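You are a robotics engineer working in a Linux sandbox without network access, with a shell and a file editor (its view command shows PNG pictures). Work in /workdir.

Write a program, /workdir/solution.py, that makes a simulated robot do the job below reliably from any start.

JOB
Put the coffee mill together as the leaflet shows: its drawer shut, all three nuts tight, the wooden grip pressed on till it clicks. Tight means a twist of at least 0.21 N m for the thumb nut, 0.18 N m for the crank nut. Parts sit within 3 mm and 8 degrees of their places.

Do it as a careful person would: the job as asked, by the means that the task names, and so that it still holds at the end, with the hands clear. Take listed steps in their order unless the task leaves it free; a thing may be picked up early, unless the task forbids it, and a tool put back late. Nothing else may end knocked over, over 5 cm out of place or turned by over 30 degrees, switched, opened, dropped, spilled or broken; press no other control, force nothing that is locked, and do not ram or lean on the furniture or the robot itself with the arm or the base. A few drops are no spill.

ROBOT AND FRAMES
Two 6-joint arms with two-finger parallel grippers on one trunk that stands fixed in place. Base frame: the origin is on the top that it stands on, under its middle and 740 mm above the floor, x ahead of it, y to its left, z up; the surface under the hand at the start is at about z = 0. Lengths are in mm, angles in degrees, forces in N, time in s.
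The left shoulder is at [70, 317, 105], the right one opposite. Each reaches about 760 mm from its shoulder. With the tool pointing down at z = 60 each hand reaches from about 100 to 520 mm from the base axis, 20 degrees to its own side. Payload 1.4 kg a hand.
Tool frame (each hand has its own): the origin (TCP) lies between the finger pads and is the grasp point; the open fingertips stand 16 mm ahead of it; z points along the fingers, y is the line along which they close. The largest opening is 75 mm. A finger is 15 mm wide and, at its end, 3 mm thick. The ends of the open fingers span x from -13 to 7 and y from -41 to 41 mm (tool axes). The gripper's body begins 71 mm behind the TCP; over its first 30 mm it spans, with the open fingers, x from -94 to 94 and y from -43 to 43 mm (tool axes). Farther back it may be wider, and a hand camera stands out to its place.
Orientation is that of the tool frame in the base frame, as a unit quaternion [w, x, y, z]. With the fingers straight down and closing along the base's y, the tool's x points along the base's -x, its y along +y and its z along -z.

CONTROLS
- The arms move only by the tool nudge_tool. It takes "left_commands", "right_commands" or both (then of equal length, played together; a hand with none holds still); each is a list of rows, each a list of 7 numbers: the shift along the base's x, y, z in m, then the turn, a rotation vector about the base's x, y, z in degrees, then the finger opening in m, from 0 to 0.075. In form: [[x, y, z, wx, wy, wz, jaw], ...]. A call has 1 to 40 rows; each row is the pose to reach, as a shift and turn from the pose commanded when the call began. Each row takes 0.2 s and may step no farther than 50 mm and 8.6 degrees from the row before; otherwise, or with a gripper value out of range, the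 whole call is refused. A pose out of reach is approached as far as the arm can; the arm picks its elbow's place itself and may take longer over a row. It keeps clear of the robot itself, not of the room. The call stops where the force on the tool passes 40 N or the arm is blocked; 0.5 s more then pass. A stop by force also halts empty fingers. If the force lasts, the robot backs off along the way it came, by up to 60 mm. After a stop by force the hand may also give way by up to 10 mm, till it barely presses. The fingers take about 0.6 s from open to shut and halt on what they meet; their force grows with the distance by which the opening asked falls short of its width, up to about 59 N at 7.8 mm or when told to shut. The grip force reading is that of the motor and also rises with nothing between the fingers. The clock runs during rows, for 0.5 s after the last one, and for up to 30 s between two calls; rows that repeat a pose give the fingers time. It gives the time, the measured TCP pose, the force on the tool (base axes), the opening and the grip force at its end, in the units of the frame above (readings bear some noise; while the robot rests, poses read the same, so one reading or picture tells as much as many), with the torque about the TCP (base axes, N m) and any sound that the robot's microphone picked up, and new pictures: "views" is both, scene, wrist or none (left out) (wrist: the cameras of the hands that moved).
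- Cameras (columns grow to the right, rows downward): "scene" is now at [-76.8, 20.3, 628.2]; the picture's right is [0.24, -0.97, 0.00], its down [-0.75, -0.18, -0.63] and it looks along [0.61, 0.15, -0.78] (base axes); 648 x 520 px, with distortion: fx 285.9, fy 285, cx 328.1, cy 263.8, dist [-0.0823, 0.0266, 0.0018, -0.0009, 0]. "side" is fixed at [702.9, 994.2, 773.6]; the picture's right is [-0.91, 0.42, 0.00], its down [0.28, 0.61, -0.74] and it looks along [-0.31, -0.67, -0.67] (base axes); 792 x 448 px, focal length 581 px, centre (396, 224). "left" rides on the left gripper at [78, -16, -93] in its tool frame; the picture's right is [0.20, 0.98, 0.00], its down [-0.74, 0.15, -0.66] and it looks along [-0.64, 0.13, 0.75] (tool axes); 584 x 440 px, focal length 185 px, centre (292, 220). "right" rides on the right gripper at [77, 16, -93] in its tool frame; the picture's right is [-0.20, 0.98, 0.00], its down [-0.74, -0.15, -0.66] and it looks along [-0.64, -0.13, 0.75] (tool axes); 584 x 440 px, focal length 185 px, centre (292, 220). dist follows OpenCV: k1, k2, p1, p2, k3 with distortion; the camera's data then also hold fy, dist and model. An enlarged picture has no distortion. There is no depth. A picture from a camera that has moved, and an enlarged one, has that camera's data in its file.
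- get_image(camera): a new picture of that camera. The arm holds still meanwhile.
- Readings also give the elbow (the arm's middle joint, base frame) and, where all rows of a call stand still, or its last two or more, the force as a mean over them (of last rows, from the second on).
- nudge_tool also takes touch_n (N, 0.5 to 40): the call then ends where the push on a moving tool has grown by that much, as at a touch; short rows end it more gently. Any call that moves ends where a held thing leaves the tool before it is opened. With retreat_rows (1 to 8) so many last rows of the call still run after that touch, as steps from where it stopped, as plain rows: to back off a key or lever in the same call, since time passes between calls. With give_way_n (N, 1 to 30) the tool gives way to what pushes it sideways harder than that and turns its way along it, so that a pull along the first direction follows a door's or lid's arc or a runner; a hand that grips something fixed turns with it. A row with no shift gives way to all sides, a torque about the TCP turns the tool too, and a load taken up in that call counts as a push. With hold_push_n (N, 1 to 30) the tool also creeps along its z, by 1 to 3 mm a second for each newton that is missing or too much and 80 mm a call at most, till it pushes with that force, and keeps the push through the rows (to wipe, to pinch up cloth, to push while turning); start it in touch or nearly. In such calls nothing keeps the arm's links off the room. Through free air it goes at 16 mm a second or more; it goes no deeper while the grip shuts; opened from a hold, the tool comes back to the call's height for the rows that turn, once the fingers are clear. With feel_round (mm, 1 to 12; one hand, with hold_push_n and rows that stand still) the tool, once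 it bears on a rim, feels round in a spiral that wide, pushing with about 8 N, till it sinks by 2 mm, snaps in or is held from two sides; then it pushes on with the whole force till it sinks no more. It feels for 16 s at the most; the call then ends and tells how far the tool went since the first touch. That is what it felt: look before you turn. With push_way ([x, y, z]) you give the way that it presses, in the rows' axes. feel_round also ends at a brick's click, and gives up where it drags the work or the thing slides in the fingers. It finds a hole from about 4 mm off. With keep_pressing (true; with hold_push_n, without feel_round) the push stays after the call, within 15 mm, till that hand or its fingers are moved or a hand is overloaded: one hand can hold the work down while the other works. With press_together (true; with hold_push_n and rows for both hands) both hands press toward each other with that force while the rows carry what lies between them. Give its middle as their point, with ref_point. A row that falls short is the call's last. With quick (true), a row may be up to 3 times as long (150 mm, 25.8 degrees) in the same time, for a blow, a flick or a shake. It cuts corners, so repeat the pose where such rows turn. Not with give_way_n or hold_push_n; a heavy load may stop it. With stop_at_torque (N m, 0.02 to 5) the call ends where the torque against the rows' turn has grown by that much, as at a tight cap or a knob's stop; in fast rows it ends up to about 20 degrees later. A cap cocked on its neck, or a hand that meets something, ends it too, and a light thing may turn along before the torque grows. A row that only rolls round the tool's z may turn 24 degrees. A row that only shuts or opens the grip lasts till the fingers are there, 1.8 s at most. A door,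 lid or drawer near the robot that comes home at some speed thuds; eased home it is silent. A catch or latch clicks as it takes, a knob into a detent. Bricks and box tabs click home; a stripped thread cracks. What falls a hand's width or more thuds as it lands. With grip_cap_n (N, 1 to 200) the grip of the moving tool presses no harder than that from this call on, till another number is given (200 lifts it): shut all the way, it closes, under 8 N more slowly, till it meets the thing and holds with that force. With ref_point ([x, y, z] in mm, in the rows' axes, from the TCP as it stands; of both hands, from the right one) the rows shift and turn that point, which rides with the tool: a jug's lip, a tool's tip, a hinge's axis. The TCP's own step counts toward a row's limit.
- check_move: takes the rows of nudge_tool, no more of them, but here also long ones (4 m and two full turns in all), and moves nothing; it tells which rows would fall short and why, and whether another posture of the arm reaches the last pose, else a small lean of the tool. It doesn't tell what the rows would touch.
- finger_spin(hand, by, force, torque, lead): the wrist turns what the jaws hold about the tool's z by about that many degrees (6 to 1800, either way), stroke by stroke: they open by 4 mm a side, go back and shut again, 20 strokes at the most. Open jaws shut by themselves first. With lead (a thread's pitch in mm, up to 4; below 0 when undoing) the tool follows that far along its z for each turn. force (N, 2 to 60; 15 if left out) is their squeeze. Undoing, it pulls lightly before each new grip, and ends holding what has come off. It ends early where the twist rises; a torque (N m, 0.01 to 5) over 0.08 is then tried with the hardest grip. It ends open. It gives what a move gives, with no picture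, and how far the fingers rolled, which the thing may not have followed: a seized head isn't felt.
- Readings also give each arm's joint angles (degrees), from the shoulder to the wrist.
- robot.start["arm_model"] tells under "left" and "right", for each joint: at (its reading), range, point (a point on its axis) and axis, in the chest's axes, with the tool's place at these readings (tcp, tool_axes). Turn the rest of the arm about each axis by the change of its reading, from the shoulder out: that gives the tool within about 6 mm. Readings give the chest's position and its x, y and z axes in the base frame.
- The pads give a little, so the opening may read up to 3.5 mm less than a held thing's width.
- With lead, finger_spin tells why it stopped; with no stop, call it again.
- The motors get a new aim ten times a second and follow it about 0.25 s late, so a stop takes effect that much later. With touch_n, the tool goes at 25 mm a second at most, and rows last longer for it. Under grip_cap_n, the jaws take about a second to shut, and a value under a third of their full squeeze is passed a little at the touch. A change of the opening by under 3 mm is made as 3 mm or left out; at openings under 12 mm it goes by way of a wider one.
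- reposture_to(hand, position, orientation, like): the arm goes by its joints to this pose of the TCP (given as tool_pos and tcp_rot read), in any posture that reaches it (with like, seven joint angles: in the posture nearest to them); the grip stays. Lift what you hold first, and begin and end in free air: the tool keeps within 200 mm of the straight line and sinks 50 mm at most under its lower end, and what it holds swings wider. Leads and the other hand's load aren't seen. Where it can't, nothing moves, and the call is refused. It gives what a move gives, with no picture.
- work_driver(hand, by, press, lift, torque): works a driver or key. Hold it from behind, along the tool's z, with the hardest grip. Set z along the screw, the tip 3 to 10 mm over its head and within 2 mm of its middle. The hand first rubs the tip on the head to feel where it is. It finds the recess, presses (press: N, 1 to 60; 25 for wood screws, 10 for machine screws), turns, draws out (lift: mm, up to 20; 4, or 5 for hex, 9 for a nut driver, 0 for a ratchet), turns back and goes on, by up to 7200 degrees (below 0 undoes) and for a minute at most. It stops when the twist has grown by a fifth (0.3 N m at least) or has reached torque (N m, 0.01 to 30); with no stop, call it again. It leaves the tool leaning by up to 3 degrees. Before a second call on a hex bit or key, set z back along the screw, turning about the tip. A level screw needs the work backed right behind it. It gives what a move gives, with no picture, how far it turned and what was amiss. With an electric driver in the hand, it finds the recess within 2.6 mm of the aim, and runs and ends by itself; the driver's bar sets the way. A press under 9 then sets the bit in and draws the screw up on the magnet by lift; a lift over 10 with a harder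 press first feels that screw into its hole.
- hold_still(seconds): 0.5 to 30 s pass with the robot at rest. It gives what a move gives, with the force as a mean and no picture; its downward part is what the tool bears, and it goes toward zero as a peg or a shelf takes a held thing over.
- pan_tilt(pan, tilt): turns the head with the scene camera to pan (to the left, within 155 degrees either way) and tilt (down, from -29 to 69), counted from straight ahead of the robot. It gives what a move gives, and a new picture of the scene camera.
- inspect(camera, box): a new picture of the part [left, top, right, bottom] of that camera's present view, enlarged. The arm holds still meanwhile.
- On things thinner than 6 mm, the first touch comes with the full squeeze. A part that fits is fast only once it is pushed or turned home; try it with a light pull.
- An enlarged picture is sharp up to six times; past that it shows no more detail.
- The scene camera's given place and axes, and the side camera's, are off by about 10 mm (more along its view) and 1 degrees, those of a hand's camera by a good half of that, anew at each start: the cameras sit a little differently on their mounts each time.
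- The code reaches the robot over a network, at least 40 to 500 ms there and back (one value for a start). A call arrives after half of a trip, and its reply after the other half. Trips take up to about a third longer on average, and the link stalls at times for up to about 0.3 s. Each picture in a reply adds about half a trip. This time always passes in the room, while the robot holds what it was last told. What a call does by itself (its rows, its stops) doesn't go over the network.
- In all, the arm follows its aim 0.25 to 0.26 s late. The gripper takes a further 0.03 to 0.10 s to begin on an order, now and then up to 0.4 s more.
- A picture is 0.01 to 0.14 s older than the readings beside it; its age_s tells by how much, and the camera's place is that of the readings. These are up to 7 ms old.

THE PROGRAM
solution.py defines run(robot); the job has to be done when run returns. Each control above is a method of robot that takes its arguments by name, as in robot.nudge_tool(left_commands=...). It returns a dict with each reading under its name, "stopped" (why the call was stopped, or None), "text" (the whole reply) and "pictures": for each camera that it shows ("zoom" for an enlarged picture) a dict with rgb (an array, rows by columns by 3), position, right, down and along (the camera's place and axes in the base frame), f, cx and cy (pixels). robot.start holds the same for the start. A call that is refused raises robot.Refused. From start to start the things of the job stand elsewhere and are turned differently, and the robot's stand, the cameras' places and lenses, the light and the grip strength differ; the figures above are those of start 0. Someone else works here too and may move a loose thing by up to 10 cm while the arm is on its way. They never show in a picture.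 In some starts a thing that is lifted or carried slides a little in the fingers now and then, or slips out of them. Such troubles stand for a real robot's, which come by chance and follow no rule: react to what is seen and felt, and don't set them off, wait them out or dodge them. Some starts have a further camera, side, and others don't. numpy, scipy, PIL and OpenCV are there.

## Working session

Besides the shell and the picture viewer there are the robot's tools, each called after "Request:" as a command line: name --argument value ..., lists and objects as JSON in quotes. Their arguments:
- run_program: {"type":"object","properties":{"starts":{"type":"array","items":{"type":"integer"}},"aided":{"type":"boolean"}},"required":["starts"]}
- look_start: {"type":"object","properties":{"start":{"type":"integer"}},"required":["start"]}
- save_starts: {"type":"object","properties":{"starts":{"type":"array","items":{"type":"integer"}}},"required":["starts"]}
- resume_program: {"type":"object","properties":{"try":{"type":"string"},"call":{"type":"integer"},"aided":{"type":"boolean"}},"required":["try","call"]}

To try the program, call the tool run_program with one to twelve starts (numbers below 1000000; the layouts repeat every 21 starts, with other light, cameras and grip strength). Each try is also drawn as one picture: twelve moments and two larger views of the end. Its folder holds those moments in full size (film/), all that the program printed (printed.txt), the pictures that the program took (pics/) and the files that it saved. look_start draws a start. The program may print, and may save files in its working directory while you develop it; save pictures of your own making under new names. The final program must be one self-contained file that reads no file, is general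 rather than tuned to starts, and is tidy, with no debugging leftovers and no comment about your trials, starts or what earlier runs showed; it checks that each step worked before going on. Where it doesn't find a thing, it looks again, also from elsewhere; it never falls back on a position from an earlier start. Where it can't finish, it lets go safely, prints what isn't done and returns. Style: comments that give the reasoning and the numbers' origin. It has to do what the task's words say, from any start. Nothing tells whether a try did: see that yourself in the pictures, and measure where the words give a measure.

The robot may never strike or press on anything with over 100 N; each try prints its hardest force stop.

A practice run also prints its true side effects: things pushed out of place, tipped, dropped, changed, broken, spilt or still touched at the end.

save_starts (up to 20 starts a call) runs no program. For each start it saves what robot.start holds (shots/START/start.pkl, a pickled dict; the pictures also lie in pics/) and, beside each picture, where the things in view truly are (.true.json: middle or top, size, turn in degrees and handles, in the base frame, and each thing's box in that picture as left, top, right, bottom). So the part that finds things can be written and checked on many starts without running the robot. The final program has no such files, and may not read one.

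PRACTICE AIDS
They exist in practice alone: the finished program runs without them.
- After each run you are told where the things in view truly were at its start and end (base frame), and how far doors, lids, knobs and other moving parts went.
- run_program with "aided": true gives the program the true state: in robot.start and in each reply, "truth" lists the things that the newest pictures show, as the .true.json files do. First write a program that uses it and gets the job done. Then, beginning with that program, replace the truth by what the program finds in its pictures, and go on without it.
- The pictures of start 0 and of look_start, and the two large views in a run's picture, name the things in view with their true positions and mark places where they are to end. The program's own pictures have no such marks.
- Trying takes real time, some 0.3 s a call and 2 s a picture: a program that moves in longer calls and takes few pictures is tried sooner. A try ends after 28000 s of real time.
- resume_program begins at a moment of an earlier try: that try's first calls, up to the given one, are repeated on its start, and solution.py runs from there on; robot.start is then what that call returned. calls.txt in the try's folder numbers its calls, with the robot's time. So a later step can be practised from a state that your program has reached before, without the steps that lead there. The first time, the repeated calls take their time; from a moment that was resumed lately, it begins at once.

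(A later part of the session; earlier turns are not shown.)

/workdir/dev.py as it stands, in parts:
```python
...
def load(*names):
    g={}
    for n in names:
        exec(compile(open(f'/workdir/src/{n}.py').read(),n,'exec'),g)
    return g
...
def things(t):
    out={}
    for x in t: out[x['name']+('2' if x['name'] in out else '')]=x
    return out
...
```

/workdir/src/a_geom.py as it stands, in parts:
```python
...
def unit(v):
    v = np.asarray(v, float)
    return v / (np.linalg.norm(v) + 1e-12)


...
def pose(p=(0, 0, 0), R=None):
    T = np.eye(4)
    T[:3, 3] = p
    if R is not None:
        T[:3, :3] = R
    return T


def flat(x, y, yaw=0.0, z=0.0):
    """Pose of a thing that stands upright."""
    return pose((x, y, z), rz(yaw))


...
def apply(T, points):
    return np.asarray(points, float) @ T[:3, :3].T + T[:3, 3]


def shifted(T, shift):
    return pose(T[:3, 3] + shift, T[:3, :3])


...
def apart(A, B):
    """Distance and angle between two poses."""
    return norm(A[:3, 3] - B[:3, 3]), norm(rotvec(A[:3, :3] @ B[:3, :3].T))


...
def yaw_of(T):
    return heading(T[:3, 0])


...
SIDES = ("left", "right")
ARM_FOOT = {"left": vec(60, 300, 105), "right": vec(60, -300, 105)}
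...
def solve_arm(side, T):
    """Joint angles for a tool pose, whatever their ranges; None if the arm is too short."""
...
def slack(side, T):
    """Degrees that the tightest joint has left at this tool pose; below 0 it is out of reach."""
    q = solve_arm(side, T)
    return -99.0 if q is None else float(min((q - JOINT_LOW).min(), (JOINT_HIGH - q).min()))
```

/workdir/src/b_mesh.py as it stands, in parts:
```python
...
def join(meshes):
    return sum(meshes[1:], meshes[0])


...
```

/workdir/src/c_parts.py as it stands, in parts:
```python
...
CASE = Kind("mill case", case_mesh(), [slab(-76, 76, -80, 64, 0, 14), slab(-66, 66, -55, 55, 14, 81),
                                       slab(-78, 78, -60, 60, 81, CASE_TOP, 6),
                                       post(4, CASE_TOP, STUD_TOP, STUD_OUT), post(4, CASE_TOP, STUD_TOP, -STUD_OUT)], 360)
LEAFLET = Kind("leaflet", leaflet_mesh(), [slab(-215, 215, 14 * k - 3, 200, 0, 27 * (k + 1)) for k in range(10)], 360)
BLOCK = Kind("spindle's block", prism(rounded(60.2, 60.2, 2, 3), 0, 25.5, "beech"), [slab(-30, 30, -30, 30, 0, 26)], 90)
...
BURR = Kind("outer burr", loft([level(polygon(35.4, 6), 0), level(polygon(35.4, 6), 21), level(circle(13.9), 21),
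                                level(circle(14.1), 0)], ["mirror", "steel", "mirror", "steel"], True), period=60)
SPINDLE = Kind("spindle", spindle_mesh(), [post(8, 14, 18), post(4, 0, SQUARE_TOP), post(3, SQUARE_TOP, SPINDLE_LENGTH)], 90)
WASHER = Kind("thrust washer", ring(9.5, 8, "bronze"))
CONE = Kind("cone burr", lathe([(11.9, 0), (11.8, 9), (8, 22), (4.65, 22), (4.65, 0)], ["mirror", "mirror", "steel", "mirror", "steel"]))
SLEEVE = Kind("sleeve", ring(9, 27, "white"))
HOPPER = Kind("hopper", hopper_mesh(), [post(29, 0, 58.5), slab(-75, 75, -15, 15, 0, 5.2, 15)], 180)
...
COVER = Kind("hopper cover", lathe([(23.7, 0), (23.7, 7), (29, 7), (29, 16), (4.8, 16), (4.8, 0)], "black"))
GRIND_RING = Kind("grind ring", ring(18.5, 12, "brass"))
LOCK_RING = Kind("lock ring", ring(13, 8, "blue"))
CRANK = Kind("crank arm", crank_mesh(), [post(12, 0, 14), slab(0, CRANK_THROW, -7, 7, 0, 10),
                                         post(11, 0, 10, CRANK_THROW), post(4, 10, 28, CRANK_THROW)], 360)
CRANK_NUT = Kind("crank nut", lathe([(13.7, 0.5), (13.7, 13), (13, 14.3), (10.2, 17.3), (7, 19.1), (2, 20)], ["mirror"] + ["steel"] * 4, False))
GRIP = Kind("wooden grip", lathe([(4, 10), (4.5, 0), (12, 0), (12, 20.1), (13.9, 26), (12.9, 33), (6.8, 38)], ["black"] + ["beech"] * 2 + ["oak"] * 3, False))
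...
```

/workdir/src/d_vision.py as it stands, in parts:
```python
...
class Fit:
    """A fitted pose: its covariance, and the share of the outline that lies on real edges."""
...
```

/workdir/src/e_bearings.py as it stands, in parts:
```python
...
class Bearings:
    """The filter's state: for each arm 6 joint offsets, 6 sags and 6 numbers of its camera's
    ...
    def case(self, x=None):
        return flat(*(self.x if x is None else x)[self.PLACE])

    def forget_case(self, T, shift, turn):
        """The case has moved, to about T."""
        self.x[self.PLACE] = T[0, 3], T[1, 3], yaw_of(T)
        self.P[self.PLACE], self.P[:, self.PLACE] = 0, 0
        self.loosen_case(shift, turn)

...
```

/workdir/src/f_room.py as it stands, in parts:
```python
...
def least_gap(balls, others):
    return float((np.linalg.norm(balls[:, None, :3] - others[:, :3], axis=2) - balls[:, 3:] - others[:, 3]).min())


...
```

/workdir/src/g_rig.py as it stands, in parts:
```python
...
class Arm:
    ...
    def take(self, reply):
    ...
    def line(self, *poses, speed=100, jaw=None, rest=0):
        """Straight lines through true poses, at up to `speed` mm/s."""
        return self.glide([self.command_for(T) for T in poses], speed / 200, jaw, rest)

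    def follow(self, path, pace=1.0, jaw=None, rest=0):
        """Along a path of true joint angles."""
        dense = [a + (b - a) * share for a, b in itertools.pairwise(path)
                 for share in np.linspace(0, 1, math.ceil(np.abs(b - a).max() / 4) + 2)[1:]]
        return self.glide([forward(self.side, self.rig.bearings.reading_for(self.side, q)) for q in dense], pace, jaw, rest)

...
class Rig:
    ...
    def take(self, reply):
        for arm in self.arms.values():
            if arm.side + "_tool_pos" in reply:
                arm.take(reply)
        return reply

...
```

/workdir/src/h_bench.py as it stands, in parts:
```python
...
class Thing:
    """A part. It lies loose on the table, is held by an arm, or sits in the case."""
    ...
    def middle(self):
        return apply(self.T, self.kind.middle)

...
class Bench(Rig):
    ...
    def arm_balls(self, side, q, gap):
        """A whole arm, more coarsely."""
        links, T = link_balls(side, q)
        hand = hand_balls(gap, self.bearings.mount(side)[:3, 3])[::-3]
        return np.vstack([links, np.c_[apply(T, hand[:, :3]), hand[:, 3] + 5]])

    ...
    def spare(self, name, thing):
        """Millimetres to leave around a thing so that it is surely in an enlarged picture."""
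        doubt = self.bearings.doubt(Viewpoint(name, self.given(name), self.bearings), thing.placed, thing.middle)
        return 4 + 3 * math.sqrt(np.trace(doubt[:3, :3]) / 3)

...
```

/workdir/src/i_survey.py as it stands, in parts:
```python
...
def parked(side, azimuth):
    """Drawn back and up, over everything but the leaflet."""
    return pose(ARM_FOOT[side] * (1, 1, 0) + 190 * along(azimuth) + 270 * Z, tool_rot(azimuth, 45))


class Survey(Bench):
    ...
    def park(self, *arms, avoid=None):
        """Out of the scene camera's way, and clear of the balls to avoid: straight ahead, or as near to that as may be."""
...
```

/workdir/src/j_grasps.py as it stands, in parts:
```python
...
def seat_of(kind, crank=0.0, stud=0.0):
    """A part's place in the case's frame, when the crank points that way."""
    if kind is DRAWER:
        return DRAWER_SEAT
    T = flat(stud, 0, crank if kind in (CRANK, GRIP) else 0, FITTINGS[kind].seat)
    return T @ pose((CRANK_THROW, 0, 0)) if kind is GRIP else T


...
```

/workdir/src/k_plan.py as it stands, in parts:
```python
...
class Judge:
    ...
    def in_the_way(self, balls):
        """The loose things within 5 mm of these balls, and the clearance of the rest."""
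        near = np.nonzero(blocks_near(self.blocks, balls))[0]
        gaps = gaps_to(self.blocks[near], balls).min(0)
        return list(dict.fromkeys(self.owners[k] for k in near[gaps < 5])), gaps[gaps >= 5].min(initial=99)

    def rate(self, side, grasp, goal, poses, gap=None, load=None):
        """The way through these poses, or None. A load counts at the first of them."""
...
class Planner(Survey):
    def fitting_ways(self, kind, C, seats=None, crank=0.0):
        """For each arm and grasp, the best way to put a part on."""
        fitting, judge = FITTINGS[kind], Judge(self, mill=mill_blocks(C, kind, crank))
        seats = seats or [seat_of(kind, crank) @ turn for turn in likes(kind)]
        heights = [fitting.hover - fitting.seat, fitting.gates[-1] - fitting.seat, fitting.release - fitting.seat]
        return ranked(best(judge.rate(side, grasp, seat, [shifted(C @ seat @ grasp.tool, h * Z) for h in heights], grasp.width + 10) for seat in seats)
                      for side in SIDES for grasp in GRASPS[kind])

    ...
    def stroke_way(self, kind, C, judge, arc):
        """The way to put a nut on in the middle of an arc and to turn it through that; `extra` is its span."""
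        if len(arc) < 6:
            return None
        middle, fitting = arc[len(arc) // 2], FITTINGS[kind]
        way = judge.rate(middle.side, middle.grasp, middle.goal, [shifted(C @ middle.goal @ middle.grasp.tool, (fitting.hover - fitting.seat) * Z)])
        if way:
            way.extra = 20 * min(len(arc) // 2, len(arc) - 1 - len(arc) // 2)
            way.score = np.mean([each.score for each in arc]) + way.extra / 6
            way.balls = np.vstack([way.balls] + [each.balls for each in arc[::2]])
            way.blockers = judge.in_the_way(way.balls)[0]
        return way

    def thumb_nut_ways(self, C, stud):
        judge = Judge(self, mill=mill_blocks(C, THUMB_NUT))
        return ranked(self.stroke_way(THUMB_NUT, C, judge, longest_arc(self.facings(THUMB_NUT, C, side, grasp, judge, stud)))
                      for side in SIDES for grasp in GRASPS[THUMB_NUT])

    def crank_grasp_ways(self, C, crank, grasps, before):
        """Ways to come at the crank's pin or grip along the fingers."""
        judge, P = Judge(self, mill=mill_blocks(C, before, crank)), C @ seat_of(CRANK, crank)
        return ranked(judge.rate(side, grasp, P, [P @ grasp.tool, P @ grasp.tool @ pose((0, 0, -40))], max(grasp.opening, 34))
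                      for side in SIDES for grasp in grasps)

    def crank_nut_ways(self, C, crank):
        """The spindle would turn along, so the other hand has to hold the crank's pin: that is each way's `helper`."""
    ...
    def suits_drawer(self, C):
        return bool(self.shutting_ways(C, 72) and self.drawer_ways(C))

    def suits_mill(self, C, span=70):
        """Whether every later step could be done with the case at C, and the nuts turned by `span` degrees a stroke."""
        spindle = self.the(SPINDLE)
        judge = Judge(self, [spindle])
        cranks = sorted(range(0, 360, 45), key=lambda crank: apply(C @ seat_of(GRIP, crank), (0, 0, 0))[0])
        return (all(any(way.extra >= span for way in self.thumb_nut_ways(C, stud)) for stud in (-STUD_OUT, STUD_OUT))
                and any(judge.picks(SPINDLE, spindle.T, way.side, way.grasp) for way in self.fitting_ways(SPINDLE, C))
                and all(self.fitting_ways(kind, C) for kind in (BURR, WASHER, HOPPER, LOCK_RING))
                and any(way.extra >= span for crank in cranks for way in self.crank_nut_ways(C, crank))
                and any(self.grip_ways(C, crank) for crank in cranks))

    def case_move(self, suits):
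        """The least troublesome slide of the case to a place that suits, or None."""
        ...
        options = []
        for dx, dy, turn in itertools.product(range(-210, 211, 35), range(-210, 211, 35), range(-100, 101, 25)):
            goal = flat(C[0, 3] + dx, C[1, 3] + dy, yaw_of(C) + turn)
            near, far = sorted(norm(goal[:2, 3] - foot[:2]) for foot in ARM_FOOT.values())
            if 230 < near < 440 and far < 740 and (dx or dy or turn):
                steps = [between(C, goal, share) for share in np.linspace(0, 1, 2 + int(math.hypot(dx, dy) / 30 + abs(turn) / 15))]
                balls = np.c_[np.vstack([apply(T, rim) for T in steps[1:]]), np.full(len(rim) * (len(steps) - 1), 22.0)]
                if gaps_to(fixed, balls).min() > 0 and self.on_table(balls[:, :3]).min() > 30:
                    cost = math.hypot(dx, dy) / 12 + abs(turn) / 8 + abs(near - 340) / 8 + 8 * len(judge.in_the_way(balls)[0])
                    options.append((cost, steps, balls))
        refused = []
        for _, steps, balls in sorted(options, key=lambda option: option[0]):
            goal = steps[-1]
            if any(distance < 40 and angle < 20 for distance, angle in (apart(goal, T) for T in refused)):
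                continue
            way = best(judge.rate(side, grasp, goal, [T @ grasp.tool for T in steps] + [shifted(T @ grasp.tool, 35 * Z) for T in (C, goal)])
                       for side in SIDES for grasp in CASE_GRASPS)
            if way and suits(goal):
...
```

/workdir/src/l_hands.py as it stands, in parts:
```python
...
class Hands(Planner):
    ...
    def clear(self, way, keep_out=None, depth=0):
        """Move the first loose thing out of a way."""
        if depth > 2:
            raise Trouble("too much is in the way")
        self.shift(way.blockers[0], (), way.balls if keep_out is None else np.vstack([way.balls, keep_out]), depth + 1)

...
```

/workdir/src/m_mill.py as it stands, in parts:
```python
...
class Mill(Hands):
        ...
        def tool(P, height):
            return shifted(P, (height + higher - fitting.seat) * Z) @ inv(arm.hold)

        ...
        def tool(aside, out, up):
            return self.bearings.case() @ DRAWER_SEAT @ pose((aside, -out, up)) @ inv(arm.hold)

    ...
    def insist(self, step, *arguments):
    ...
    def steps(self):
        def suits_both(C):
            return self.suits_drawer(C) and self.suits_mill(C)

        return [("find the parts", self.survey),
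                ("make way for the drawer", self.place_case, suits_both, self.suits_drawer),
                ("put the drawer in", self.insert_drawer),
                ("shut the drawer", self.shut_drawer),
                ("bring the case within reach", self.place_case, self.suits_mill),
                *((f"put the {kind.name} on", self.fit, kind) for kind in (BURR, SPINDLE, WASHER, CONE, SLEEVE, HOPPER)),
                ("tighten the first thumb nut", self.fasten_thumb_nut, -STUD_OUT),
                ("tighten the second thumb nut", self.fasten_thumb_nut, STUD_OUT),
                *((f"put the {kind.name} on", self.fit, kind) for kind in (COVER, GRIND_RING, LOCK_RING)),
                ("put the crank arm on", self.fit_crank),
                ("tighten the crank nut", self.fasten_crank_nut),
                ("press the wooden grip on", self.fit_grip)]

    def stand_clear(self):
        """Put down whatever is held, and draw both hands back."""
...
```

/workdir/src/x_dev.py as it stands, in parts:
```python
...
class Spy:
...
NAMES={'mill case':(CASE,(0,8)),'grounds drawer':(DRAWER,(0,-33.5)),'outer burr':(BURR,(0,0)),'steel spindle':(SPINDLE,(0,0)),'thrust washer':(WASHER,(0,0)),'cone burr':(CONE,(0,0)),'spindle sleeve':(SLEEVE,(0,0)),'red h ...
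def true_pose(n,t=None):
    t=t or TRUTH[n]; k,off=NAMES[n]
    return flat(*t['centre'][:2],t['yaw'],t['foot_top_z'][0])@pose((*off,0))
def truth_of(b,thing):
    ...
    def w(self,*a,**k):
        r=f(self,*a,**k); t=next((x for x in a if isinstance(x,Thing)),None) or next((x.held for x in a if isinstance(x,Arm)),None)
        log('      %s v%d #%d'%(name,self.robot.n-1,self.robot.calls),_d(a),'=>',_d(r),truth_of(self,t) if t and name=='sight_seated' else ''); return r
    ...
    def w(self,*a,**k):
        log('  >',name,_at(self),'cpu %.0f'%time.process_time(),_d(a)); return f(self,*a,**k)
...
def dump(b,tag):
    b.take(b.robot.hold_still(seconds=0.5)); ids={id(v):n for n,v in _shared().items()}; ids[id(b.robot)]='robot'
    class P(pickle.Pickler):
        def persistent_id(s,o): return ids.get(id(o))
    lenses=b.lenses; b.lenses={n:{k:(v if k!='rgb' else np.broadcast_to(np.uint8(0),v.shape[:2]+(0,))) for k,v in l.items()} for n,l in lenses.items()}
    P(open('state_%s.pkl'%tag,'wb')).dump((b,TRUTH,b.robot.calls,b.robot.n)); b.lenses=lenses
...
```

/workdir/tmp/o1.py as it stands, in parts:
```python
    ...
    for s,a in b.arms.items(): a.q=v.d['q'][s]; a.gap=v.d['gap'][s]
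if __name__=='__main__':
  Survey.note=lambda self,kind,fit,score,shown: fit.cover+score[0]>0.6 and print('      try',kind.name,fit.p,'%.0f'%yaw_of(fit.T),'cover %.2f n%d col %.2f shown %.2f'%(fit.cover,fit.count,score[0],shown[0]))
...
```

```bash
cd /workdir && cat > tmp/sim.py <<'EOF'
"""Kinematic dry run of the whole job with perfect sight."""
from tmp.fake import *
import traceback
LEAF=pickle.load(open('/workdir/tmp/leaf.pkl','rb'))
def true_pose(t):
    k,off=NAMES[t['name']]
    if k is GRIP: return flat(*t['centre'][:2],t['yaw'])@pose(-apply(GRIP.stances[0],GRIP.middle)*(1,1,0))@GRIP.stances[0]
    return flat(*t['centre'][:2],t['yaw'],t['foot_top_z'][0])@pose((*off,0))
OUT=[]
def say(*a): OUT.append(' '.join(map(str,a))); V and print(*a,flush=True)
class Fake(Mill):
    def __init__(s,k,jig=0):
        T,table,start,mounts=LEAF[k]; s.robot=None; s.arms={x:Arm(x,s) for x in SIDES}; s.take(start); s.bearings=Bearings(mounts); s.things=[]; s.table=table; s.clock=0; s.width={}; s.refuted=[]
        rng=np.random.default_rng(jig); G=flat(*rng.normal(0,6,2),rng.normal(0,1)) if jig else np.eye(4)
        for t in L[str(k)]:
            th=Thing(NAMES[t['name']][0],G@true_pose(t),s); s.things.append(th)
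            if th.kind is CASE: s.bearings.forget_case(th.lying,1,1)
            if th.kind is SPINDLE: s.things.append(Thing(BLOCK,flat(*th.lying[:2,3],yaw_of(th.lying)),s))
        s.things.append(Thing(LEAFLET,T,s))
    def survey(s):
        for arm in s.arms.values():
            arm.line(shifted(arm.T,20*Z)); arm.follow([arm.true_q,solve_arm(arm.side,parked(arm.side,arm.q[0]))],rest=1)
        s.park()
    def check_things(s): s.clock+=1.5
    def find_case(s,name): s.clock+=1; return True
    def sight_loose(s,t,name): s.clock+=1; return (None,Fit(t.T))
    def lay(s,*a): pass
    def sight_seated(s,t,*a): s.clock+=1; return Fit(t.T)
    def sight_held(s,arm,*a,**k): s.clock+=1; return Fit(arm.held.T)
    def close_on(s,arm,grasp,*a): s.width[arm.side]=grasp.width; return Mill.close_on(s,arm,grasp,*a)
    def reach_crank(s,way): s.width[way.side]=way.grasp.width; say('      crank hold',D(way),'crank %.0f'%s.crank); return Mill.reach_crank(s,way)
    def rake(s,t,way): s.width[way.side]=0; say('      RAKE',t.kind.name,D(way)); Mill.rake(s,t,way)
    def stroked(s,nut,arm,helper,k): pass
    def screw(s,nut,way,helper=None): say('      screw',D(way)); s.turns=0; s.span=way.extra; Mill.screw(s,nut,way,helper)
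    def take_thing(s,t,way): say('      take',t.kind.name,D(way),t.middle[:2]); Mill.take_thing(s,t,way)
    def put_down(s,arm,way): say('      PUT DOWN',arm.held.kind.name,way.goal[:2,3]); Mill.put_down(s,arm,way)
    def slide_case(s,way): say('      SLIDE',D(way),s.bearings.case()[:2,3],round(yaw_of(s.bearings.case())),'->',way.goal[:2,3],round(yaw_of(way.goal))); Mill.slide_case(s,way)
    def swing_crank(s,g,b): say('      SWING %.0f'%s.crank,g); Mill.swing_crank(s,g,b)
    def troubled(s,t): say('   TROUBLE',t,[f.name for f in traceback.extract_tb(t.__traceback__)][1:])
def D(x): return '(%s lean %.0f sc %.0f %s)'%(x.side,math.degrees(math.acos(np.clip(-x.grasp.tool[2,2],-1,1))),x.score,x.extra if np.isscalar(x.extra) else '')
def play(self,aims,jaws=None,pressing=False,**o):
    b=self.rig; jaws=np.broadcast_to(self.jaw if jaws is None else jaws,len(aims)); b.clock+=0.2*len(aims)+0.8; prev=self.aim; f=3 if o.get('quick') else 1
    who=[x.name for x in traceback.extract_stack()][-5:-1]
    for A in aims:
        d,a=apart(prev,A); prev=A
        if d>50*f or a>8.6*f: say('   STEP TOO LONG',round(d),round(a,1),who)
        if slack(self.side,A)<-4 : say('   REACH',round(slack(self.side,A)),who); break
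    self.aim=self.read=aims[-1]; self.q=solve_arm(self.side,self.aim); self.jaw=float(jaws[-1])
    if self.jaw>self.gap or self.jaw>b.width.get(self.side,0): self.gap=self.jaw
    else: self.gap=max(b.width.get(self.side,0)-1,0)
    self.twist=0.05
    if o.get('quick'): b.turns+=b.span/360; self.twist=0.4 if b.turns>6 else 0.05
    other=self.other; g=least_gap(b.arm_balls(self.side,self.true_q,self.gap),b.arm_balls(other.side,other.true_q,other.gap))
    if g<0: say('   ARMS TOUCH',round(g),who)
    return dict(text='click')
Arm.play=play
g['print']=lambda *a:None
def go(k,jig=0):
    OUT.clear(); b=Fake(k,jig); t0=time.process_time(); ok=True
    for step in b.steps():
        say('  ',step[0],'%.0fs cpu %.0f'%(b.clock,time.process_time()-t0))
        try: b.insist(*step[1:])
        except Trouble as e: say('FAILED',step[0],e); ok=False; break
        except Exception: say('CRASH',traceback.format_exc()); ok=False; break
    if ok: b.stand_clear()
    txt='\n'.join(OUT); open(f'/workdir/tmp/sim{k}.txt','w').write(txt+'\n')
    print(k,'OK' if ok else OUT[-1][-600:],'sim %.0f cpu %.0f'%(b.clock,time.process_time()-t0),{w:txt.count(w) for w in ('PUT DOWN','RAKE','SLIDE','SWING','TROUBLE','TOO LONG','REACH','TOUCH') if w in txt},flush=True)
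    return b
V=False
if __name__=='__main__':
    V=len(sys.argv)==2
    for k in sys.argv[1:]: go(*map(int,k.split(':')))
EOF
cat > tmp/t.py <<'EOF'
from tmp.fake import *
LEAF=pickle.load(open('/workdir/tmp/leaf.pkl','rb'))
for k,s in ((3,45),(15,36),(11,32),(14,35),(19,40),(0,42)):
    d=pickle.load(open(f'runs/030_start{s}/state_survey.pkl','rb')); T=[t[1] for t in d['things'] if t[0]=='leaflet'][0]
    print(k,T[:2,3],yaw_of(T),d['table'].min(0),d['table'].max(0)); LEAF[k]=(T,d['table'],*LEAF[k][2:])
LEAF[12]=(flat(640,200,-95),*LEAF[12][1:])
pickle.dump(LEAF,open('tmp/leaf.pkl','wb'))
EOF
./py tmp/t.py; timeout 500 ./py tmp/sim.py 13
```

```text
3 [553.56 409.04] -88.00000000000001 [ -74.79 -398.66] [821.78 815.31]
15 [ 389.55 -478.84] 142.0 [-207.81 -801.53] [1174.42  512.94]
11 [738.34 104.15] -142.00000000000003 [-138.21 -653.15] [1272.05  822.69]
14 [ 578.18 -202.66] -176.00000000000003 [-242.16 -537.24] [1168.73  391.75]
19 [ 674.34 -275.21] 176.0 [-206.88 -539.29] [1140.77  370.3 ]
0 [716.22 245.26] -140.00000000000003 [-233.34 -475.37] [1184.37  837.03]
   find the parts 0s cpu 0
   make way for the drawer 10s cpu 0
   put the drawer in 12s cpu 0
      take crank arm (left lean 15 sc 18 ) [217.   332.01]
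      PUT DOWN crank arm [414.39 599.39]
      take drawer (left lean 30 sc 16 ) [539.81 315.17]
   shut the drawer 74s cpu 1
   bring the case within reach 97s cpu 2
   TROUBLE there is no place for the case at which the hands can work ['place_case']
   TROUBLE there is no place for the case at which the hands can work ['place_case']
   TROUBLE there is no place for the case at which the hands can work ['place_case']
   TROUBLE there is no place for the case at which the hands can work ['place_case']
   TROUBLE there is no place for the case at which the hands can work ['place_case']
   TROUBLE there is no place for the case at which the hands can work ['place_case']
FAILED bring the case within reach there is no place for the case at which the hands can work
13 FAILED bring the case within reach there is no place for the case at which the hands can work sim 116 cpu 34 {'PUT DOWN': 1, 'TROUBLE': 6}
```

```bash
cd /workdir && cat > tmp/t.py <<'EOF'
from tmp.sim import *
for k in map(int,sys.argv[1:]):
    b=Fake(k); C=b.bearings.case(); t0=time.time(); print(k,C[:2,3],yaw_of(C))
    def show(n,ws):
        global t0
        print('  ',n,len(ws),[D(w) for w in ws[:3]],'%.1fs'%(time.time()-t0)); t0=time.time()
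    for s in (-60,60): show('thumb',b.thumb_nut_ways(C,s))
    for kind in (BURR,SPINDLE,WASHER,CONE,SLEEVE,HOPPER,COVER,GRIND_RING,LOCK_RING): show(kind.name,b.fitting_ways(kind,C))
    for c in range(0,360,90):
        show('crank %d'%c,b.fitting_ways(CRANK,C,[seat_of(CRANK,c)])); show(' nut',b.crank_nut_ways(C,c)); show(' pin',b.crank_grasp_ways(C,c,PIN_GRASPS,CRANK_NUT)); show(' sq',b.crank_grasp_ways(C,c,SQUEEZES,None)); show(' grip',b.fitting_ways(GRIP,C,crank=c))
EOF
./py tmp/t.py 13
```

```text
13 [353.66 282.34] -135.0
   thumb 1 ['(left lean 0 sc 21 60)'] 0.1s
   thumb 5 ['(left lean 35 sc 36 120)', '(left lean 41 sc 34 100)', '(left lean 47 sc 32 100)'] 0.2s
   outer burr 8 ['(left lean 15 sc 20 )', '(left lean 28 sc 19 )', '(left lean 35 sc 19 )'] 0.1s
   spindle 9 ['(left lean 40 sc 16 )', '(left lean 40 sc 16 )', '(left lean 25 sc 16 )'] 0.0s
   thrust washer 4 ['(left lean 35 sc 20 )', '(left lean 41 sc 20 )', '(left lean 47 sc 20 )'] 0.1s
   cone burr 4 ['(left lean 35 sc 20 )', '(left lean 41 sc 20 )', '(left lean 47 sc 20 )'] 0.1s
   sleeve 4 ['(left lean 41 sc 20 )', '(left lean 35 sc 20 )', '(left lean 47 sc 20 )'] 0.1s
   hopper 27 ['(left lean 54 sc 19 )', '(left lean 45 sc 19 )', '(left lean 54 sc 18 )'] 0.1s
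   hopper cover 5 ['(left lean 41 sc 20 )', '(left lean 35 sc 20 )', '(left lean 47 sc 20 )'] 0.1s
   grind ring 4 ['(left lean 35 sc 20 )', '(left lean 41 sc 20 )', '(left lean 47 sc 20 )'] 0.1s
   lock ring 4 ['(left lean 35 sc 20 )', '(left lean 41 sc 20 )', '(left lean 47 sc 20 )'] 0.1s
   crank 0 14 ['(left lean 35 sc 15 )', '(left lean 46 sc 15 )', '(left lean 35 sc 13 )'] 0.0s
    nut 4 ['(left lean 41 sc 38 60)', '(left lean 35 sc 37 60)', '(left lean 47 sc 37 60)'] 0.5s
    pin 29 ['(right lean 90 sc 20 )', '(right lean 70 sc 20 )', '(right lean 50 sc 20 )'] 0.1s
    sq 8 ['(right lean 90 sc 17 )', '(right lean 90 sc 17 )', '(right lean 90 sc 16 )'] 0.0s
    grip 11 ['(left lean 55 sc 20 )', '(right lean 85 sc 20 )', '(right lean 75 sc 20 )'] 0.2s
   crank 90 19 ['(left lean 47 sc 18 )', '(left lean 41 sc 17 )', '(left lean 35 sc 16 )'] 0.0s
    nut 4 ['(left lean 47 sc 46 120)', '(left lean 41 sc 43 100)', '(left lean 35 sc 43 100)'] 0.5s
    pin 29 ['(right lean 90 sc 20 )', '(right lean 70 sc 20 )', '(left lean 50 sc 20 )'] 0.1s
    sq 15 ['(right lean 90 sc 17 )', '(right lean 90 sc 17 )', '(right lean 90 sc 17 )'] 0.0s
    grip 11 ['(right lean 85 sc 20 )', '(right lean 75 sc 20 )', '(right lean 65 sc 20 )'] 0.2s
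   crank 180 18 ['(left lean 47 sc 17 )', '(left lean 46 sc 16 )', '(left lean 35 sc 15 )'] 0.0s
    nut 0 [] 0.2s
    pin 20 ['(left lean 50 sc 20 )', '(left lean 70 sc 20 )', '(left lean 50 sc 19 )'] 0.0s
    sq 3 ['(left lean 90 sc 12 )', '(left lean 90 sc 10 )', '(left lean 90 sc 10 )'] 0.0s
    grip 7 ['(left lean 55 sc 20 )', '(left lean 65 sc 20 )', '(left lean 75 sc 20 )'] 0.1s
   crank 270 16 ['(left lean 35 sc 16 )', '(left lean 46 sc 15 )', '(left lean 35 sc 14 )'] 0.0s
    nut 0 [] 0.3s
    pin 15 ['(right lean 90 sc 20 )', '(right lean 70 sc 20 )', '(right lean 90 sc 19 )'] 0.0s
    sq 8 ['(right lean 90 sc 17 )', '(right lean 90 sc 17 )', '(right lean 90 sc 17 )'] 0.0s
    grip 9 ['(right lean 85 sc 20 )', '(right lean 75 sc 20 )', '(left lean 55 sc 19 )'] 0.1s
```

```bash
cd /workdir && cat > tmp/t.py <<'EOF'
from tmp.sim import *
b=Fake(13); C=b.bearings.case()
def suits(C):
    r=[max((w.extra for w in b.thumb_nut_ways(C,s)),default=0) for s in(-60,60)]
    print(C[:2,3],round(yaw_of(C)),r,b.suits_mill(C)); return False
print(b.case_move(suits))
print('spans by relative yaw and distance')
b.things=[t for t in b.things if t.kind in(CASE,)]; b.surroundings=lambda:[]
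for r in (230,260,300,340,380,420,460,500):
    print(r,[max((w.extra for w in b.thumb_nut_ways(flat(60+r,300,y),60) if w.side=='left'),default=0) for y in range(0,181,15)])
EOF
./py tmp/t.py
```

```text
[388.66 282.34] -160 [0, 120] False
[388.66 317.34] -85 [80, 60] False
[388.66 282.34] -135 [0, 120] False
[353.66 317.34] -135 [60, 120] False
[423.66 317.34] -135 [0, 60] False
[388.66 352.34] -110 [60, 100] False
[388.66 317.34] 175 [0, 120] False
[353.66 317.34] -110 [60, 100] False
[423.66 317.34] -160 [0, 120] False
[388.66 317.34] -60 [100, 40] False
[388.66 282.34] -110 [60, 60] False
[388.66 352.34] -135 [0, 80] False
[353.66 352.34] -85 [60, 60] False
[353.66 317.34] 150 [0, 120] False
[388.66 352.34] -160 [0, 120] False
[353.66 317.34] -160 [0, 120] False
[423.66 212.34] -135 [0, 80] False
[353.66 317.34] 125 [60, 100] False
[388.66 282.34] 150 [0, 120] False
[458.66 317.34] 175 [0, 120] False
[423.66 282.34] 175 [0, 100] False
[423.66 282.34] -85 [80, 60] False
[318.66 352.34] -135 [60, 100] False
[458.66 282.34] -135 [0, 120] False
[388.66 282.34] 125 [0, 100] False
[388.66 352.34] 150 [0, 120] False
[353.66 352.34] 175 [0, 120] False
[388.66 212.34] -160 [0, 120] False
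[458.66 317.34] 150 [0, 120] False
[423.66 282.34] -60 [100, 0] False
[318.66 352.34] -160 [60, 60] False
None
spans by relative yaw and distance
230 [60, 60, 60, 60, 60, 60, 60, 80, 40, 60, 60, 40, 40]
260 [60, 60, 60, 60, 60, 60, 60, 80, 100, 100, 60, 60, 60]
300 [0, 0, 0, 60, 60, 60, 60, 80, 100, 120, 120, 120, 120]
340 [0, 0, 0, 0, 0, 60, 60, 80, 100, 120, 120, 120, 120]
380 [0, 0, 0, 0, 0, 40, 60, 80, 100, 120, 120, 120, 120]
420 [0, 0, 0, 0, 0, 40, 60, 80, 100, 120, 120, 120, 120]
460 [0, 0, 0, 0, 0, 40, 60, 80, 100, 100, 120, 120, 120]
500 [0, 0, 0, 0, 0, 0, 60, 80, 80, 100, 120, 120, 120]
```

```bash
cd /workdir && cat > tmp/t.py <<'EOF'
from tmp.ed import *
cut('k_plan','        if len(arc) < 6:','    def thumb_nut_ways','''        if len(arc) < 5:
            return None
        span, grasp, fitting = 10 * (len(arc) - 1), arc[0].grasp, FITTINGS[kind]
        goal = arc[0].goal @ flat(0, 0, -span / 2)
        way = judge.rate(arc[0].side, grasp, goal, [shifted(C @ goal @ grasp.tool, (fitting.hover - fitting.seat) * Z)], grasp.width + 10)
        if way:
            way.extra, way.score = span, np.mean([each.score for each in arc]) + span / 6
            way.balls = np.vstack([way.balls] + [each.balls for each in arc[::2]])
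            way.blockers = judge.in_the_way(way.balls)[0]
        return way

''')
sub('k_plan','def suits_mill(self, C, span=70):','def suits_mill(self, C, span=50):')
sub('k_plan','''                    cost = math.hypot(dx, dy) / 12 + abs(turn) / 8 + abs(near - 340) / 8 + 8 * len(judge.in_the_way(balls)[0])
''','''                    # A stud behind the hopper is hard to get at, so they should stand side by side as the arm sees them.
                    askew = abs(unit(min((goal[:3, 3] - foot for foot in ARM_FOOT.values()), key=norm)) @ goal[:3, 0])
                    cost = math.hypot(dx, dy) / 12 + abs(turn) / 8 + abs(near - 340) / 8 + 12 * askew + 8 * len(judge.in_the_way(balls)[0])
''')
sub('m_mill','''        def suits_both(C):
            return self.suits_drawer(C) and self.suits_mill(C)
''','''        # A slide isn't exact, so its goal has to suit with something to spare.
        def roomy(C):
            return self.suits_mill(C, 70)

        def suits_both(C):
            return self.suits_drawer(C) and roomy(C)
''')
sub('m_mill','self.place_case, self.suits_mill)','self.place_case, roomy, self.suits_mill)')
EOF
./py tmp/t.py;  timeout 500 ./py tmp/sim.py 13
```

```text
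   find the parts 0s cpu 0
   make way for the drawer 10s cpu 0
   put the drawer in 12s cpu 0
      take crank arm (left lean 15 sc 18 ) [217.   332.01]
      PUT DOWN crank arm [414.39 599.39]
      take drawer (left lean 30 sc 16 ) [539.81 315.17]
   shut the drawer 74s cpu 1
   bring the case within reach 97s cpu 2
   put the outer burr on 99s cpu 3
      take outer burr (left lean 15 sc 20 ) [339. 437.]
   put the spindle on 128s cpu 3
      take spindle (left lean 25 sc 19 ) [253. 190.]
   put the thrust washer on 161s cpu 6
      take thrust washer (left lean 35 sc 20 ) [408.  84.]
   put the cone burr on 197s cpu 6
      take cone burr (left lean 35 sc 17 ) [442. 199.]
   put the sleeve on 234s cpu 6
      take sleeve (left lean 41 sc 20 ) [296.  40.]
   put the hopper on 270s cpu 7
      take hopper (left lean 45 sc 17 ) [562. 491.]
   tighten the first thumb nut 305s cpu 7
      take thumb nut (left lean 0 sc 20 ) [139.  -9.]
      screw (left lean 0 sc 21 60)
   tighten the second thumb nut 462s cpu 7
      take thumb nut (left lean 35 sc 18 ) [419. 154.]
      screw (left lean 35 sc 36 120)
   put the hopper cover on 591s cpu 8
      take hopper cover (left lean 41 sc 20 ) [232. 568.]
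   put the grind ring on 631s cpu 9
      take grind ring (left lean 35 sc 20 ) [340. -47.]
   put the lock ring on 668s cpu 9
      take lock ring (left lean 35 sc 17 ) [131. 128.]
   put the crank arm on 702s cpu 10
      take crank arm (left lean 15 sc 20 ) [390. 575.]
      PUT DOWN crank arm [322.75 604.87]
      take crank arm (left lean 35 sc 13 ) [340. 575.]
   tighten the crank nut 763s cpu 12
      take crank nut (left lean 35 sc 20 ) [306. 131.]
      crank hold (right lean 90 sc 19 ) crank 90
      screw (left lean 35 sc 44 110)
   press the wooden grip on 916s cpu 13
      take wooden grip (right lean 50 sc 9 ) [145. 230.]
      PUT DOWN wooden grip [144.9 143.3]
      take wooden grip (left lean 85 sc 19 ) [140. 125.]
      crank hold (right lean 90 sc 17 ) crank 90
13 OK sim 1012 cpu 14 {'PUT DOWN': 3}
```

```bash
cd /workdir && (timeout 560 ./py tmp/sim.py 0 1 2 3 4 5 6 7 8 9 > tmp/o_a.txt 2>&1 &) ; timeout 560 ./py tmp/sim.py 10 11 12 14 15 16 17 18 19 > tmp/o_b.txt 2>&1; sleep 5; cat tmp/o_a.txt tmp/o_b.txt | cut -c1-400
```

```text
0 OK sim 1020 cpu 10 {'SWING': 1}
1 OK sim 1115 cpu 31 {'PUT DOWN': 4, 'SLIDE': 2}
2 FAILED find the parts there is no free path sim 48 cpu 0 {'TROUBLE': 6}
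3 FAILED put the drawer in there is no free path sim 94 cpu 23 {'PUT DOWN': 2, 'TROUBLE': 6}
4 OK sim 1071 cpu 17 {'PUT DOWN': 3, 'RAKE': 2, 'SLIDE': 1}
5 FAILED put the drawer in the drawer is out of reach sim 56 cpu 2 {'PUT DOWN': 1, 'TROUBLE': 6}
6 OK sim 1062 cpu 17 {'PUT DOWN': 3, 'RAKE': 2, 'SLIDE': 1}
7 OK sim 1051 cpu 17 {'PUT DOWN': 3, 'SLIDE': 1}
8 OK sim 992 cpu 17 {'PUT DOWN': 1, 'SLIDE': 1}
9 FAILED press the wooden grip on the wooden grip is out of reach sim 955 cpu 15 {'PUT DOWN': 2, 'TROUBLE': 6}
10 OK sim 988 cpu 14 {'PUT DOWN': 2}
11 OK sim 995 cpu 16 {'PUT DOWN': 1, 'SLIDE': 1}
12 OK sim 1032 cpu 18 {'PUT DOWN': 2, 'SLIDE': 1}
14 FAILED bring the case within reach the wooden grip is out of reach sim 125 cpu 16 {'PUT DOWN': 2, 'TROUBLE': 6}
15 OK sim 1245 cpu 19 {'PUT DOWN': 3, 'RAKE': 2, 'SLIDE': 1, 'TROUBLE': 1}
16 OK sim 1006 cpu 16 {'PUT DOWN': 2, 'SLIDE': 1}
17 OK sim 1023 cpu 12 {}
18 OK sim 1044 cpu 17 {'PUT DOWN': 2, 'SLIDE': 1}
19 OK sim 1095 cpu 18 {'PUT DOWN': 3, 'RAKE': 2, 'SLIDE': 1}
```

```bash
cd /workdir && ./mk
```

```text
(no output)
```

Request:
run_program --starts '[13,38,21,31,29]' --aided true

```text
start 13: the program ran to its end; ended at 1296 s after 820 calls; force stops 0; side effects: none; picture: runs/031_start13/film.png
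truly, at the start (base frame, mm): mill case middle [348.0, 288.0, 55.0], turned -135.0 degrees; grounds drawer middle [540.0, 315.0, 22.0], turned -132.0 degrees; outer burr middle [339.0, 437.0, 11.0], turned -32.0 degrees; steel spindle middle [253.0, 190.0, 81.0], turned -139.0 degrees; thrust washer middle [408.0, 84.0, 4.0], turned -47.0 degrees; cone burr middle [442.0, 199.0, 11.0], turned 55.0 degrees; spindle sleeve middle [296.0, 40.0, 14.0], turned -130.0 degrees; red hopper middle [562.0, 491.0, 29.0], turned 4.0 degrees; hopper cover middle [232.0, 568.0, 8.0], turned 107.0 degrees; notched grind ring middle [340.0, -47.0, 6.0], turned 134.0 degrees; lock ring middle [131.0, 128.0, 4.0], turned 63.0 degrees; crank arm middle [217.0, 332.0, 14.0], turned -108.0 degrees; thumb nut middle [139.0, -9.0, 8.0], turned -131.0 degrees; thumb nut middle [419.0, 154.0, 8.0], turned 62.0 degrees; crank nut middle [306.0, 131.0, 10.0], turned -130.0 degrees; wooden crank grip middle [145.0, 230.0, 13.0], turned -35.0 degrees
truly, at the end (base frame, mm): mill case middle [349.0, 288.0, 55.0], turned -135.0 degrees; grounds drawer middle [338.0, 299.0, 36.0], turned -135.0 degrees; outer burr middle [354.0, 283.0, 92.0], turned -75.0 degrees; steel spindle middle [354.0, 282.0, 136.0], turned -134.0 degrees; thrust washer middle [355.0, 282.0, 89.0], turned 0.0 degrees; cone burr middle [355.0, 282.0, 104.0], turned 10.0 degrees; spindle sleeve middle [354.0, 282.0, 128.0], turned -99.0 degrees; red hopper middle [355.0, 282.0, 118.0], turned 45.0 degrees; hopper cover middle [354.0, 282.0, 150.0], turned 46.0 degrees; notched grind ring middle [355.0, 282.0, 164.0], turned 179.0 degrees; lock ring middle [354.0, 282.0, 174.0], turned 77.0 degrees; crank arm middle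 [330.0, 257.0, 190.0], turned -134.0 degrees; thumb nut middle [397.0, 325.0, 102.0], turned -15.0 degrees; thumb nut middle [312.0, 240.0, 102.0], turned 20.0 degrees; crank nut middle [306.0, 131.0, 10.0], turned -130.0 degrees; wooden crank grip middle [144.0, 227.0, 13.0], turned -103.0 degrees
Trouble: the drawer has been moved
Trouble: the drawer doesn't go in
Trouble: the drawer doesn't go in
Trouble: the drawer doesn't go in
Trouble: the drawer doesn't go in
Trouble: the thumb nut isn't where it was
Trouble: the crank nut isn't where it was
Trouble: the crank nut isn't where it was
Trouble: the crank nut isn't where it was
Trouble: the crank nut isn't where it was
Trouble: the crank nut isn't where it was
Trouble: the crank nut isn't where it was
FAILED the crank nut isn't where it was

start 38: the program ran to its end; ended at 243 s after 193 calls; force stops 1, the hardest at 40 N; side effects: none; picture: runs/031_start38/film.png
truly, at the start (base frame, mm): mill case middle [383.0, 112.0, 55.0], turned -135.0 degrees; grounds drawer middle [315.0, 375.0, 22.0], turned -156.0 degrees; outer burr middle [663.0, 298.0, 11.0], turned 171.0 degrees; steel spindle middle [303.0, -44.0, 81.0], turned -147.0 degrees; thrust washer middle [222.0, 139.0, 4.0], turned -20.0 degrees; cone burr middle [329.0, -118.0, 11.0], turned 124.0 degrees; spindle sleeve middle [133.0, -2.0, 14.0], turned -58.0 degrees; red hopper middle [493.0, 212.0, 29.0], turned -34.0 degrees; hopper cover middle [529.0, 486.0, 8.0], turned -70.0 degrees; notched grind ring middle [345.0, 244.0, 6.0], turned 58.0 degrees; lock ring middle [410.0, -266.0, 4.0], turned 63.0 degrees; crank arm middle [590.0, 292.0, 14.0], turned 137.0 degrees; thumb nut middle [203.0, -48.0, 8.0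], turned 152.0 degrees; thumb nut middle [214.0, 236.0, 8.0], turned -146.0 degrees; crank nut middle [495.0, -58.0, 10.0], turned -68.0 degrees; wooden crank grip middle [395.0, -55.0, 13.0], turned -148.0 degrees
truly, at the end (base frame, mm): mill case middle [383.0, 112.0, 55.0], turned -135.0 degrees; grounds drawer middle [377.0, 389.0, 22.0], turned -152.0 degrees; outer burr middle [663.0, 298.0, 11.0], turned 171.0 degrees; steel spindle middle [303.0, -44.0, 81.0], turned -147.0 degrees; thrust washer middle [222.0, 139.0, 4.0], turned -20.0 degrees; cone burr middle [329.0, -118.0, 11.0], turned 124.0 degrees; spindle sleeve middle [133.0, -2.0, 14.0], turned -58.0 degrees; red hopper middle [493.0, 212.0, 29.0], turned -34.0 degrees; hopper cover middle [529.0, 486.0, 8.0], turned -70.0 degrees; notched grind ring middle [345.0, 244.0, 6.0], turned 58.0 degrees; lock ring middle [410.0, -266.0, 4.0], turned 63.0 degrees; crank arm middle [590.0, 292.0, 14.0], turned 137.0 degrees; thumb nut middle [203.0, -48.0, 8.0], turned 152.0 degrees; thumb nut middle [214.0, 236.0, 8.0], turned -146.0 degrees; crank nut middle [495.0, -58.0, 10.0], turned -68.0 degrees; wooden crank grip middle [395.0, -55.0, 13.0], turned -148.0 degrees
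Trouble: the fingers missed the drawer
Trouble: the fingers missed the drawer
Trouble: the fingers missed the drawer
Trouble: the fingers missed the drawer
Trouble: stopped in row 1 (left hand): the force on the tool passed its limit at 40 N (the readings are from after the stop); the commanded pose is now the measured one
Trouble: the drawer doesn't go in
FAILED the drawer doesn't go in

start 21: the program ran to its end; ended at 184 s after 138 calls; force stops 0; side effects: none; picture: runs/031_start21/film.png
truly, at the start (base frame, mm): mill case middle [239.0, 362.0, 55.0], turned 117.0 degrees; grounds drawer middle [466.0, 395.0, 22.0], turned 44.0 degrees; outer burr middle [359.0, 520.0, 11.0], turned 119.0 degrees; steel spindle middle [468.0, 95.0, 81.0], turned -155.0 degrees; thrust washer middle [386.0, -47.0, 4.0], turned -94.0 degrees; cone burr middle [302.0, 76.0, 11.0], turned -43.0 degrees; spindle sleeve middle [301.0, 9.0, 14.0], turned 38.0 degrees; red hopper middle [612.0, 335.0, 29.0], turned -125.0 degrees; hopper cover middle [421.0, 269.0, 8.0], turned 24.0 degrees; notched grind ring middle [402.0, 165.0, 6.0], turned -106.0 degrees; lock ring middle [242.0, -20.0, 4.0], turned 123.0 degrees; crank arm middle [426.0, 609.0, 14.0], turned 11.0 degrees; thumb nut middle [286.0, 165.0, 8.0], turned 51.0 degrees; thumb nut middle [365.0, -146.0, 8.0], turned -68.0 degrees; crank nut middle [131.0, 175.0, 10.0], turned -128.0 degrees; wooden crank grip middle [168.0, 77.0, 13.0], turned 32.0 degrees
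truly, at the end (base frame, mm): mill case middle [239.0, 362.0, 55.0], turned 117.0 degrees; grounds drawer middle [461.0, 390.0, 22.0], turned 43.0 degrees; outer burr middle [359.0, 520.0, 11.0], turned 119.0 degrees; steel spindle middle [468.0, 95.0, 81.0], turned -155.0 degrees; thrust washer middle [386.0, -47.0, 4.0], turned -94.0 degrees; cone burr middle [302.0, 76.0, 11.0], turned -43.0 degrees; spindle sleeve middle [301.0, 9.0, 14.0], turned 38.0 degrees; red hopper middle [612.0, 335.0, 29.0], turned -125.0 degrees; hopper cover middle [421.0, 269.0, 8.0], turned 24.0 degrees; notched grind ring middle [402.0, 165.0, 6.0], turned -106.0 degrees; lock ring middle [242.0, -20.0, 4.0], turned 123.0 degrees; crank arm middle [426.0, 609.0, 14.0], turned 11.0 degrees; thumb nut middle [286.0, 165.0, 8.0], turned 51.0 degrees; thumb nut middle [365.0, -146.0, 8.0], turned -68.0 degrees; crank nut middle [131.0, 175.0, 10.0], turned -128.0 degrees; wooden crank grip middle [168.0, 77.0, 13.0], turned 32.0 degrees
Trouble: the fingers missed the drawer
Trouble: the fingers met something
Trouble: the fingers missed the drawer
Trouble: the fingers missed the drawer
Trouble: the fingers missed the drawer
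Trouble: the fingers missed the drawer
FAILED the fingers missed the drawer

start 31: the program ran to its end; ended at 324 s after 222 calls; force stops 0; side effects: none; picture: runs/031_start31/film.png
truly, at the start (base frame, mm): mill case middle [331.0, 238.0, 55.0], turned -151.0 degrees; grounds drawer middle [452.0, 366.0, 22.0], turned -120.0 degrees; outer burr middle [374.0, 457.0, 11.0], turned -118.0 degrees; steel spindle middle [327.0, 37.0, 81.0], turned -131.0 degrees; thrust washer middle [34.0, 183.0, 4.0], turned 69.0 degrees; cone burr middle [249.0, 115.0, 11.0], turned 30.0 degrees; spindle sleeve middle [194.0, 55.0, 14.0], turned 26.0 degrees; red hopper middle [567.0, 468.0, 29.0], turned -128.0 degrees; hopper cover middle [630.0, 394.0, 8.0], turned -103.0 degrees; notched grind ring middle [289.0, -111.0, 6.0], turned -103.0 degrees; lock ring middle [238.0, -34.0, 4.0], turned -98.0 degrees; crank arm middle [458.0, 521.0, 14.0], turned 48.0 degrees; thumb nut middle [214.0, 158.0, 8.0], turned -53.0 degrees; thumb nut middle [100.0, -46.0, 8.0], turned 7.0 degrees; crank nut middle [132.0, 24.0, 10.0], turned 110.0 degrees; wooden crank grip middle [216.0, 318.0, 13.0], turned -49.0 degrees
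truly, at the end (base frame, mm): mill case middle [331.0, 238.0, 55.0], turned -151.0 degrees; grounds drawer middle [325.0, 251.0, 36.0], turned -151.0 degrees; outer burr middle [335.0, 231.0, 92.0], turned -152.0 degrees; steel spindle middle [335.0, 231.0, 136.0], turned -62.0 degrees; thrust washer middle [34.0, 183.0, 4.0], turned 69.0 degrees; cone burr middle [249.0, 115.0, 11.0], turned 30.0 degrees; spindle sleeve middle [194.0, 55.0, 14.0], turned 26.0 degrees; red hopper middle [567.0, 468.0, 29.0], turned -128.0 degrees; hopper cover middle [630.0, 394.0, 8.0], turned -103.0 degrees; notched grind ring middle [289.0, -111.0, 6.0], turned -103.0 degrees; lock ring middle [238.0, -34.0, 4.0], turned -98.0 degrees; crank arm middle [458.0, 521.0, 14.0], turned 48.0 degrees; thumb nut middle [214.0, 158.0, 8.0], turned -53.0 degrees; thumb nut middle [100.0, -46.0, 8.0], turned 7.0 degrees; crank nut middle [132.0, 24.0, 10.0], turned 110.0 degrees; wooden crank grip middle [214.0, 317.0, 13.0], turned -117.0 degrees
Trouble: the fingers missed the drawer
Trouble: there is no free path
Trouble: there is no free path
Trouble: there is no free path
Trouble: the thrust washer isn't where it was
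Trouble: the thrust washer isn't where it was
Trouble: the thrust washer isn't where it was
FAILED the thrust washer isn't where it was

start 29: the program ran to its end; ended at 314 s after 205 calls; force stops 0; side effects: none; picture: runs/031_start29/film.png
truly, at the start (base frame, mm): mill case middle [365.0, 121.0, 55.0], turned 21.0 degrees; grounds drawer middle [501.0, 230.0, 22.0], turned -141.0 degrees; outer burr middle [488.0, 360.0, 11.0], turned -44.0 degrees; steel spindle middle [332.0, -49.0, 81.0], turned -135.0 degrees; thrust washer middle [335.0, 314.0, 4.0], turned -102.0 degrees; cone burr middle [197.0, 152.0, 11.0], turned -93.0 degrees; spindle sleeve middle [239.0, 182.0, 14.0], turned 39.0 degrees; red hopper middle [592.0, 80.0, 29.0], turned -118.0 degrees; hopper cover middle [270.0, 344.0, 8.0], turned 142.0 degrees; notched grind ring middle [251.0, -89.0, 6.0], turned 0.0 degrees; lock ring middle [183.0, -191.0, 4.0], turned 46.0 degrees; crank arm middle [447.0, 437.0, 14.0], turned -83.0 degrees; thumb nut middle [353.0, -132.0, 8.0], turned 39.0 degrees; thumb nut middle [414.0, -90.0, 8.0], turned 34.0 degrees; crank nut middle [117.0, 15.0, 10.0], turned 167.0 degrees; wooden crank grip middle [508.0, -10.0, 13.0], turned 90.0 degrees
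truly, at the end (base frame, mm): mill case middle [365.0, 121.0, 55.0], turned 21.0 degrees; grounds drawer middle [333.0, 463.0, 22.0], turned 146.0 degrees; outer burr middle [488.0, 360.0, 11.0], turned -44.0 degrees; steel spindle middle [332.0, -49.0, 81.0], turned -135.0 degrees; thrust washer middle [335.0, 314.0, 4.0], turned -102.0 degrees; cone burr middle [197.0, 152.0, 11.0], turned -93.0 degrees; spindle sleeve middle [239.0, 182.0, 14.0], turned 39.0 degrees; red hopper middle [592.0, 80.0, 29.0], turned -118.0 degrees; hopper cover middle [270.0, 344.0, 8.0], turned 142.0 degrees; notched grind ring middle [251.0, -89.0, 6.0], turned 0.0 degrees; lock ring middle [183.0, -191.0, 4.0], turned 46.0 degrees; crank arm middle [447.0, 437.0, 14.0], turned -83.0 degrees; thumb nut middle [353.0, -132.0, 8.0], turned 39.0 degrees; thumb nut middle [414.0, -90.0, 8.0], turned 34.0 degrees; crank nut middle [117.0, 15.0, 10.0], turned 167.0 degrees; wooden crank grip middle [508.0, -10.0, 13.0], turned 90.0 degrees
Trouble: the fingers missed the drawer
Trouble: the fingers missed the drawer
Trouble: the fingers missed the drawer
Trouble: the fingers missed the drawer
Trouble: the fingers missed the drawer
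Trouble: the fingers missed the drawer
FAILED the fingers missed the drawer
```

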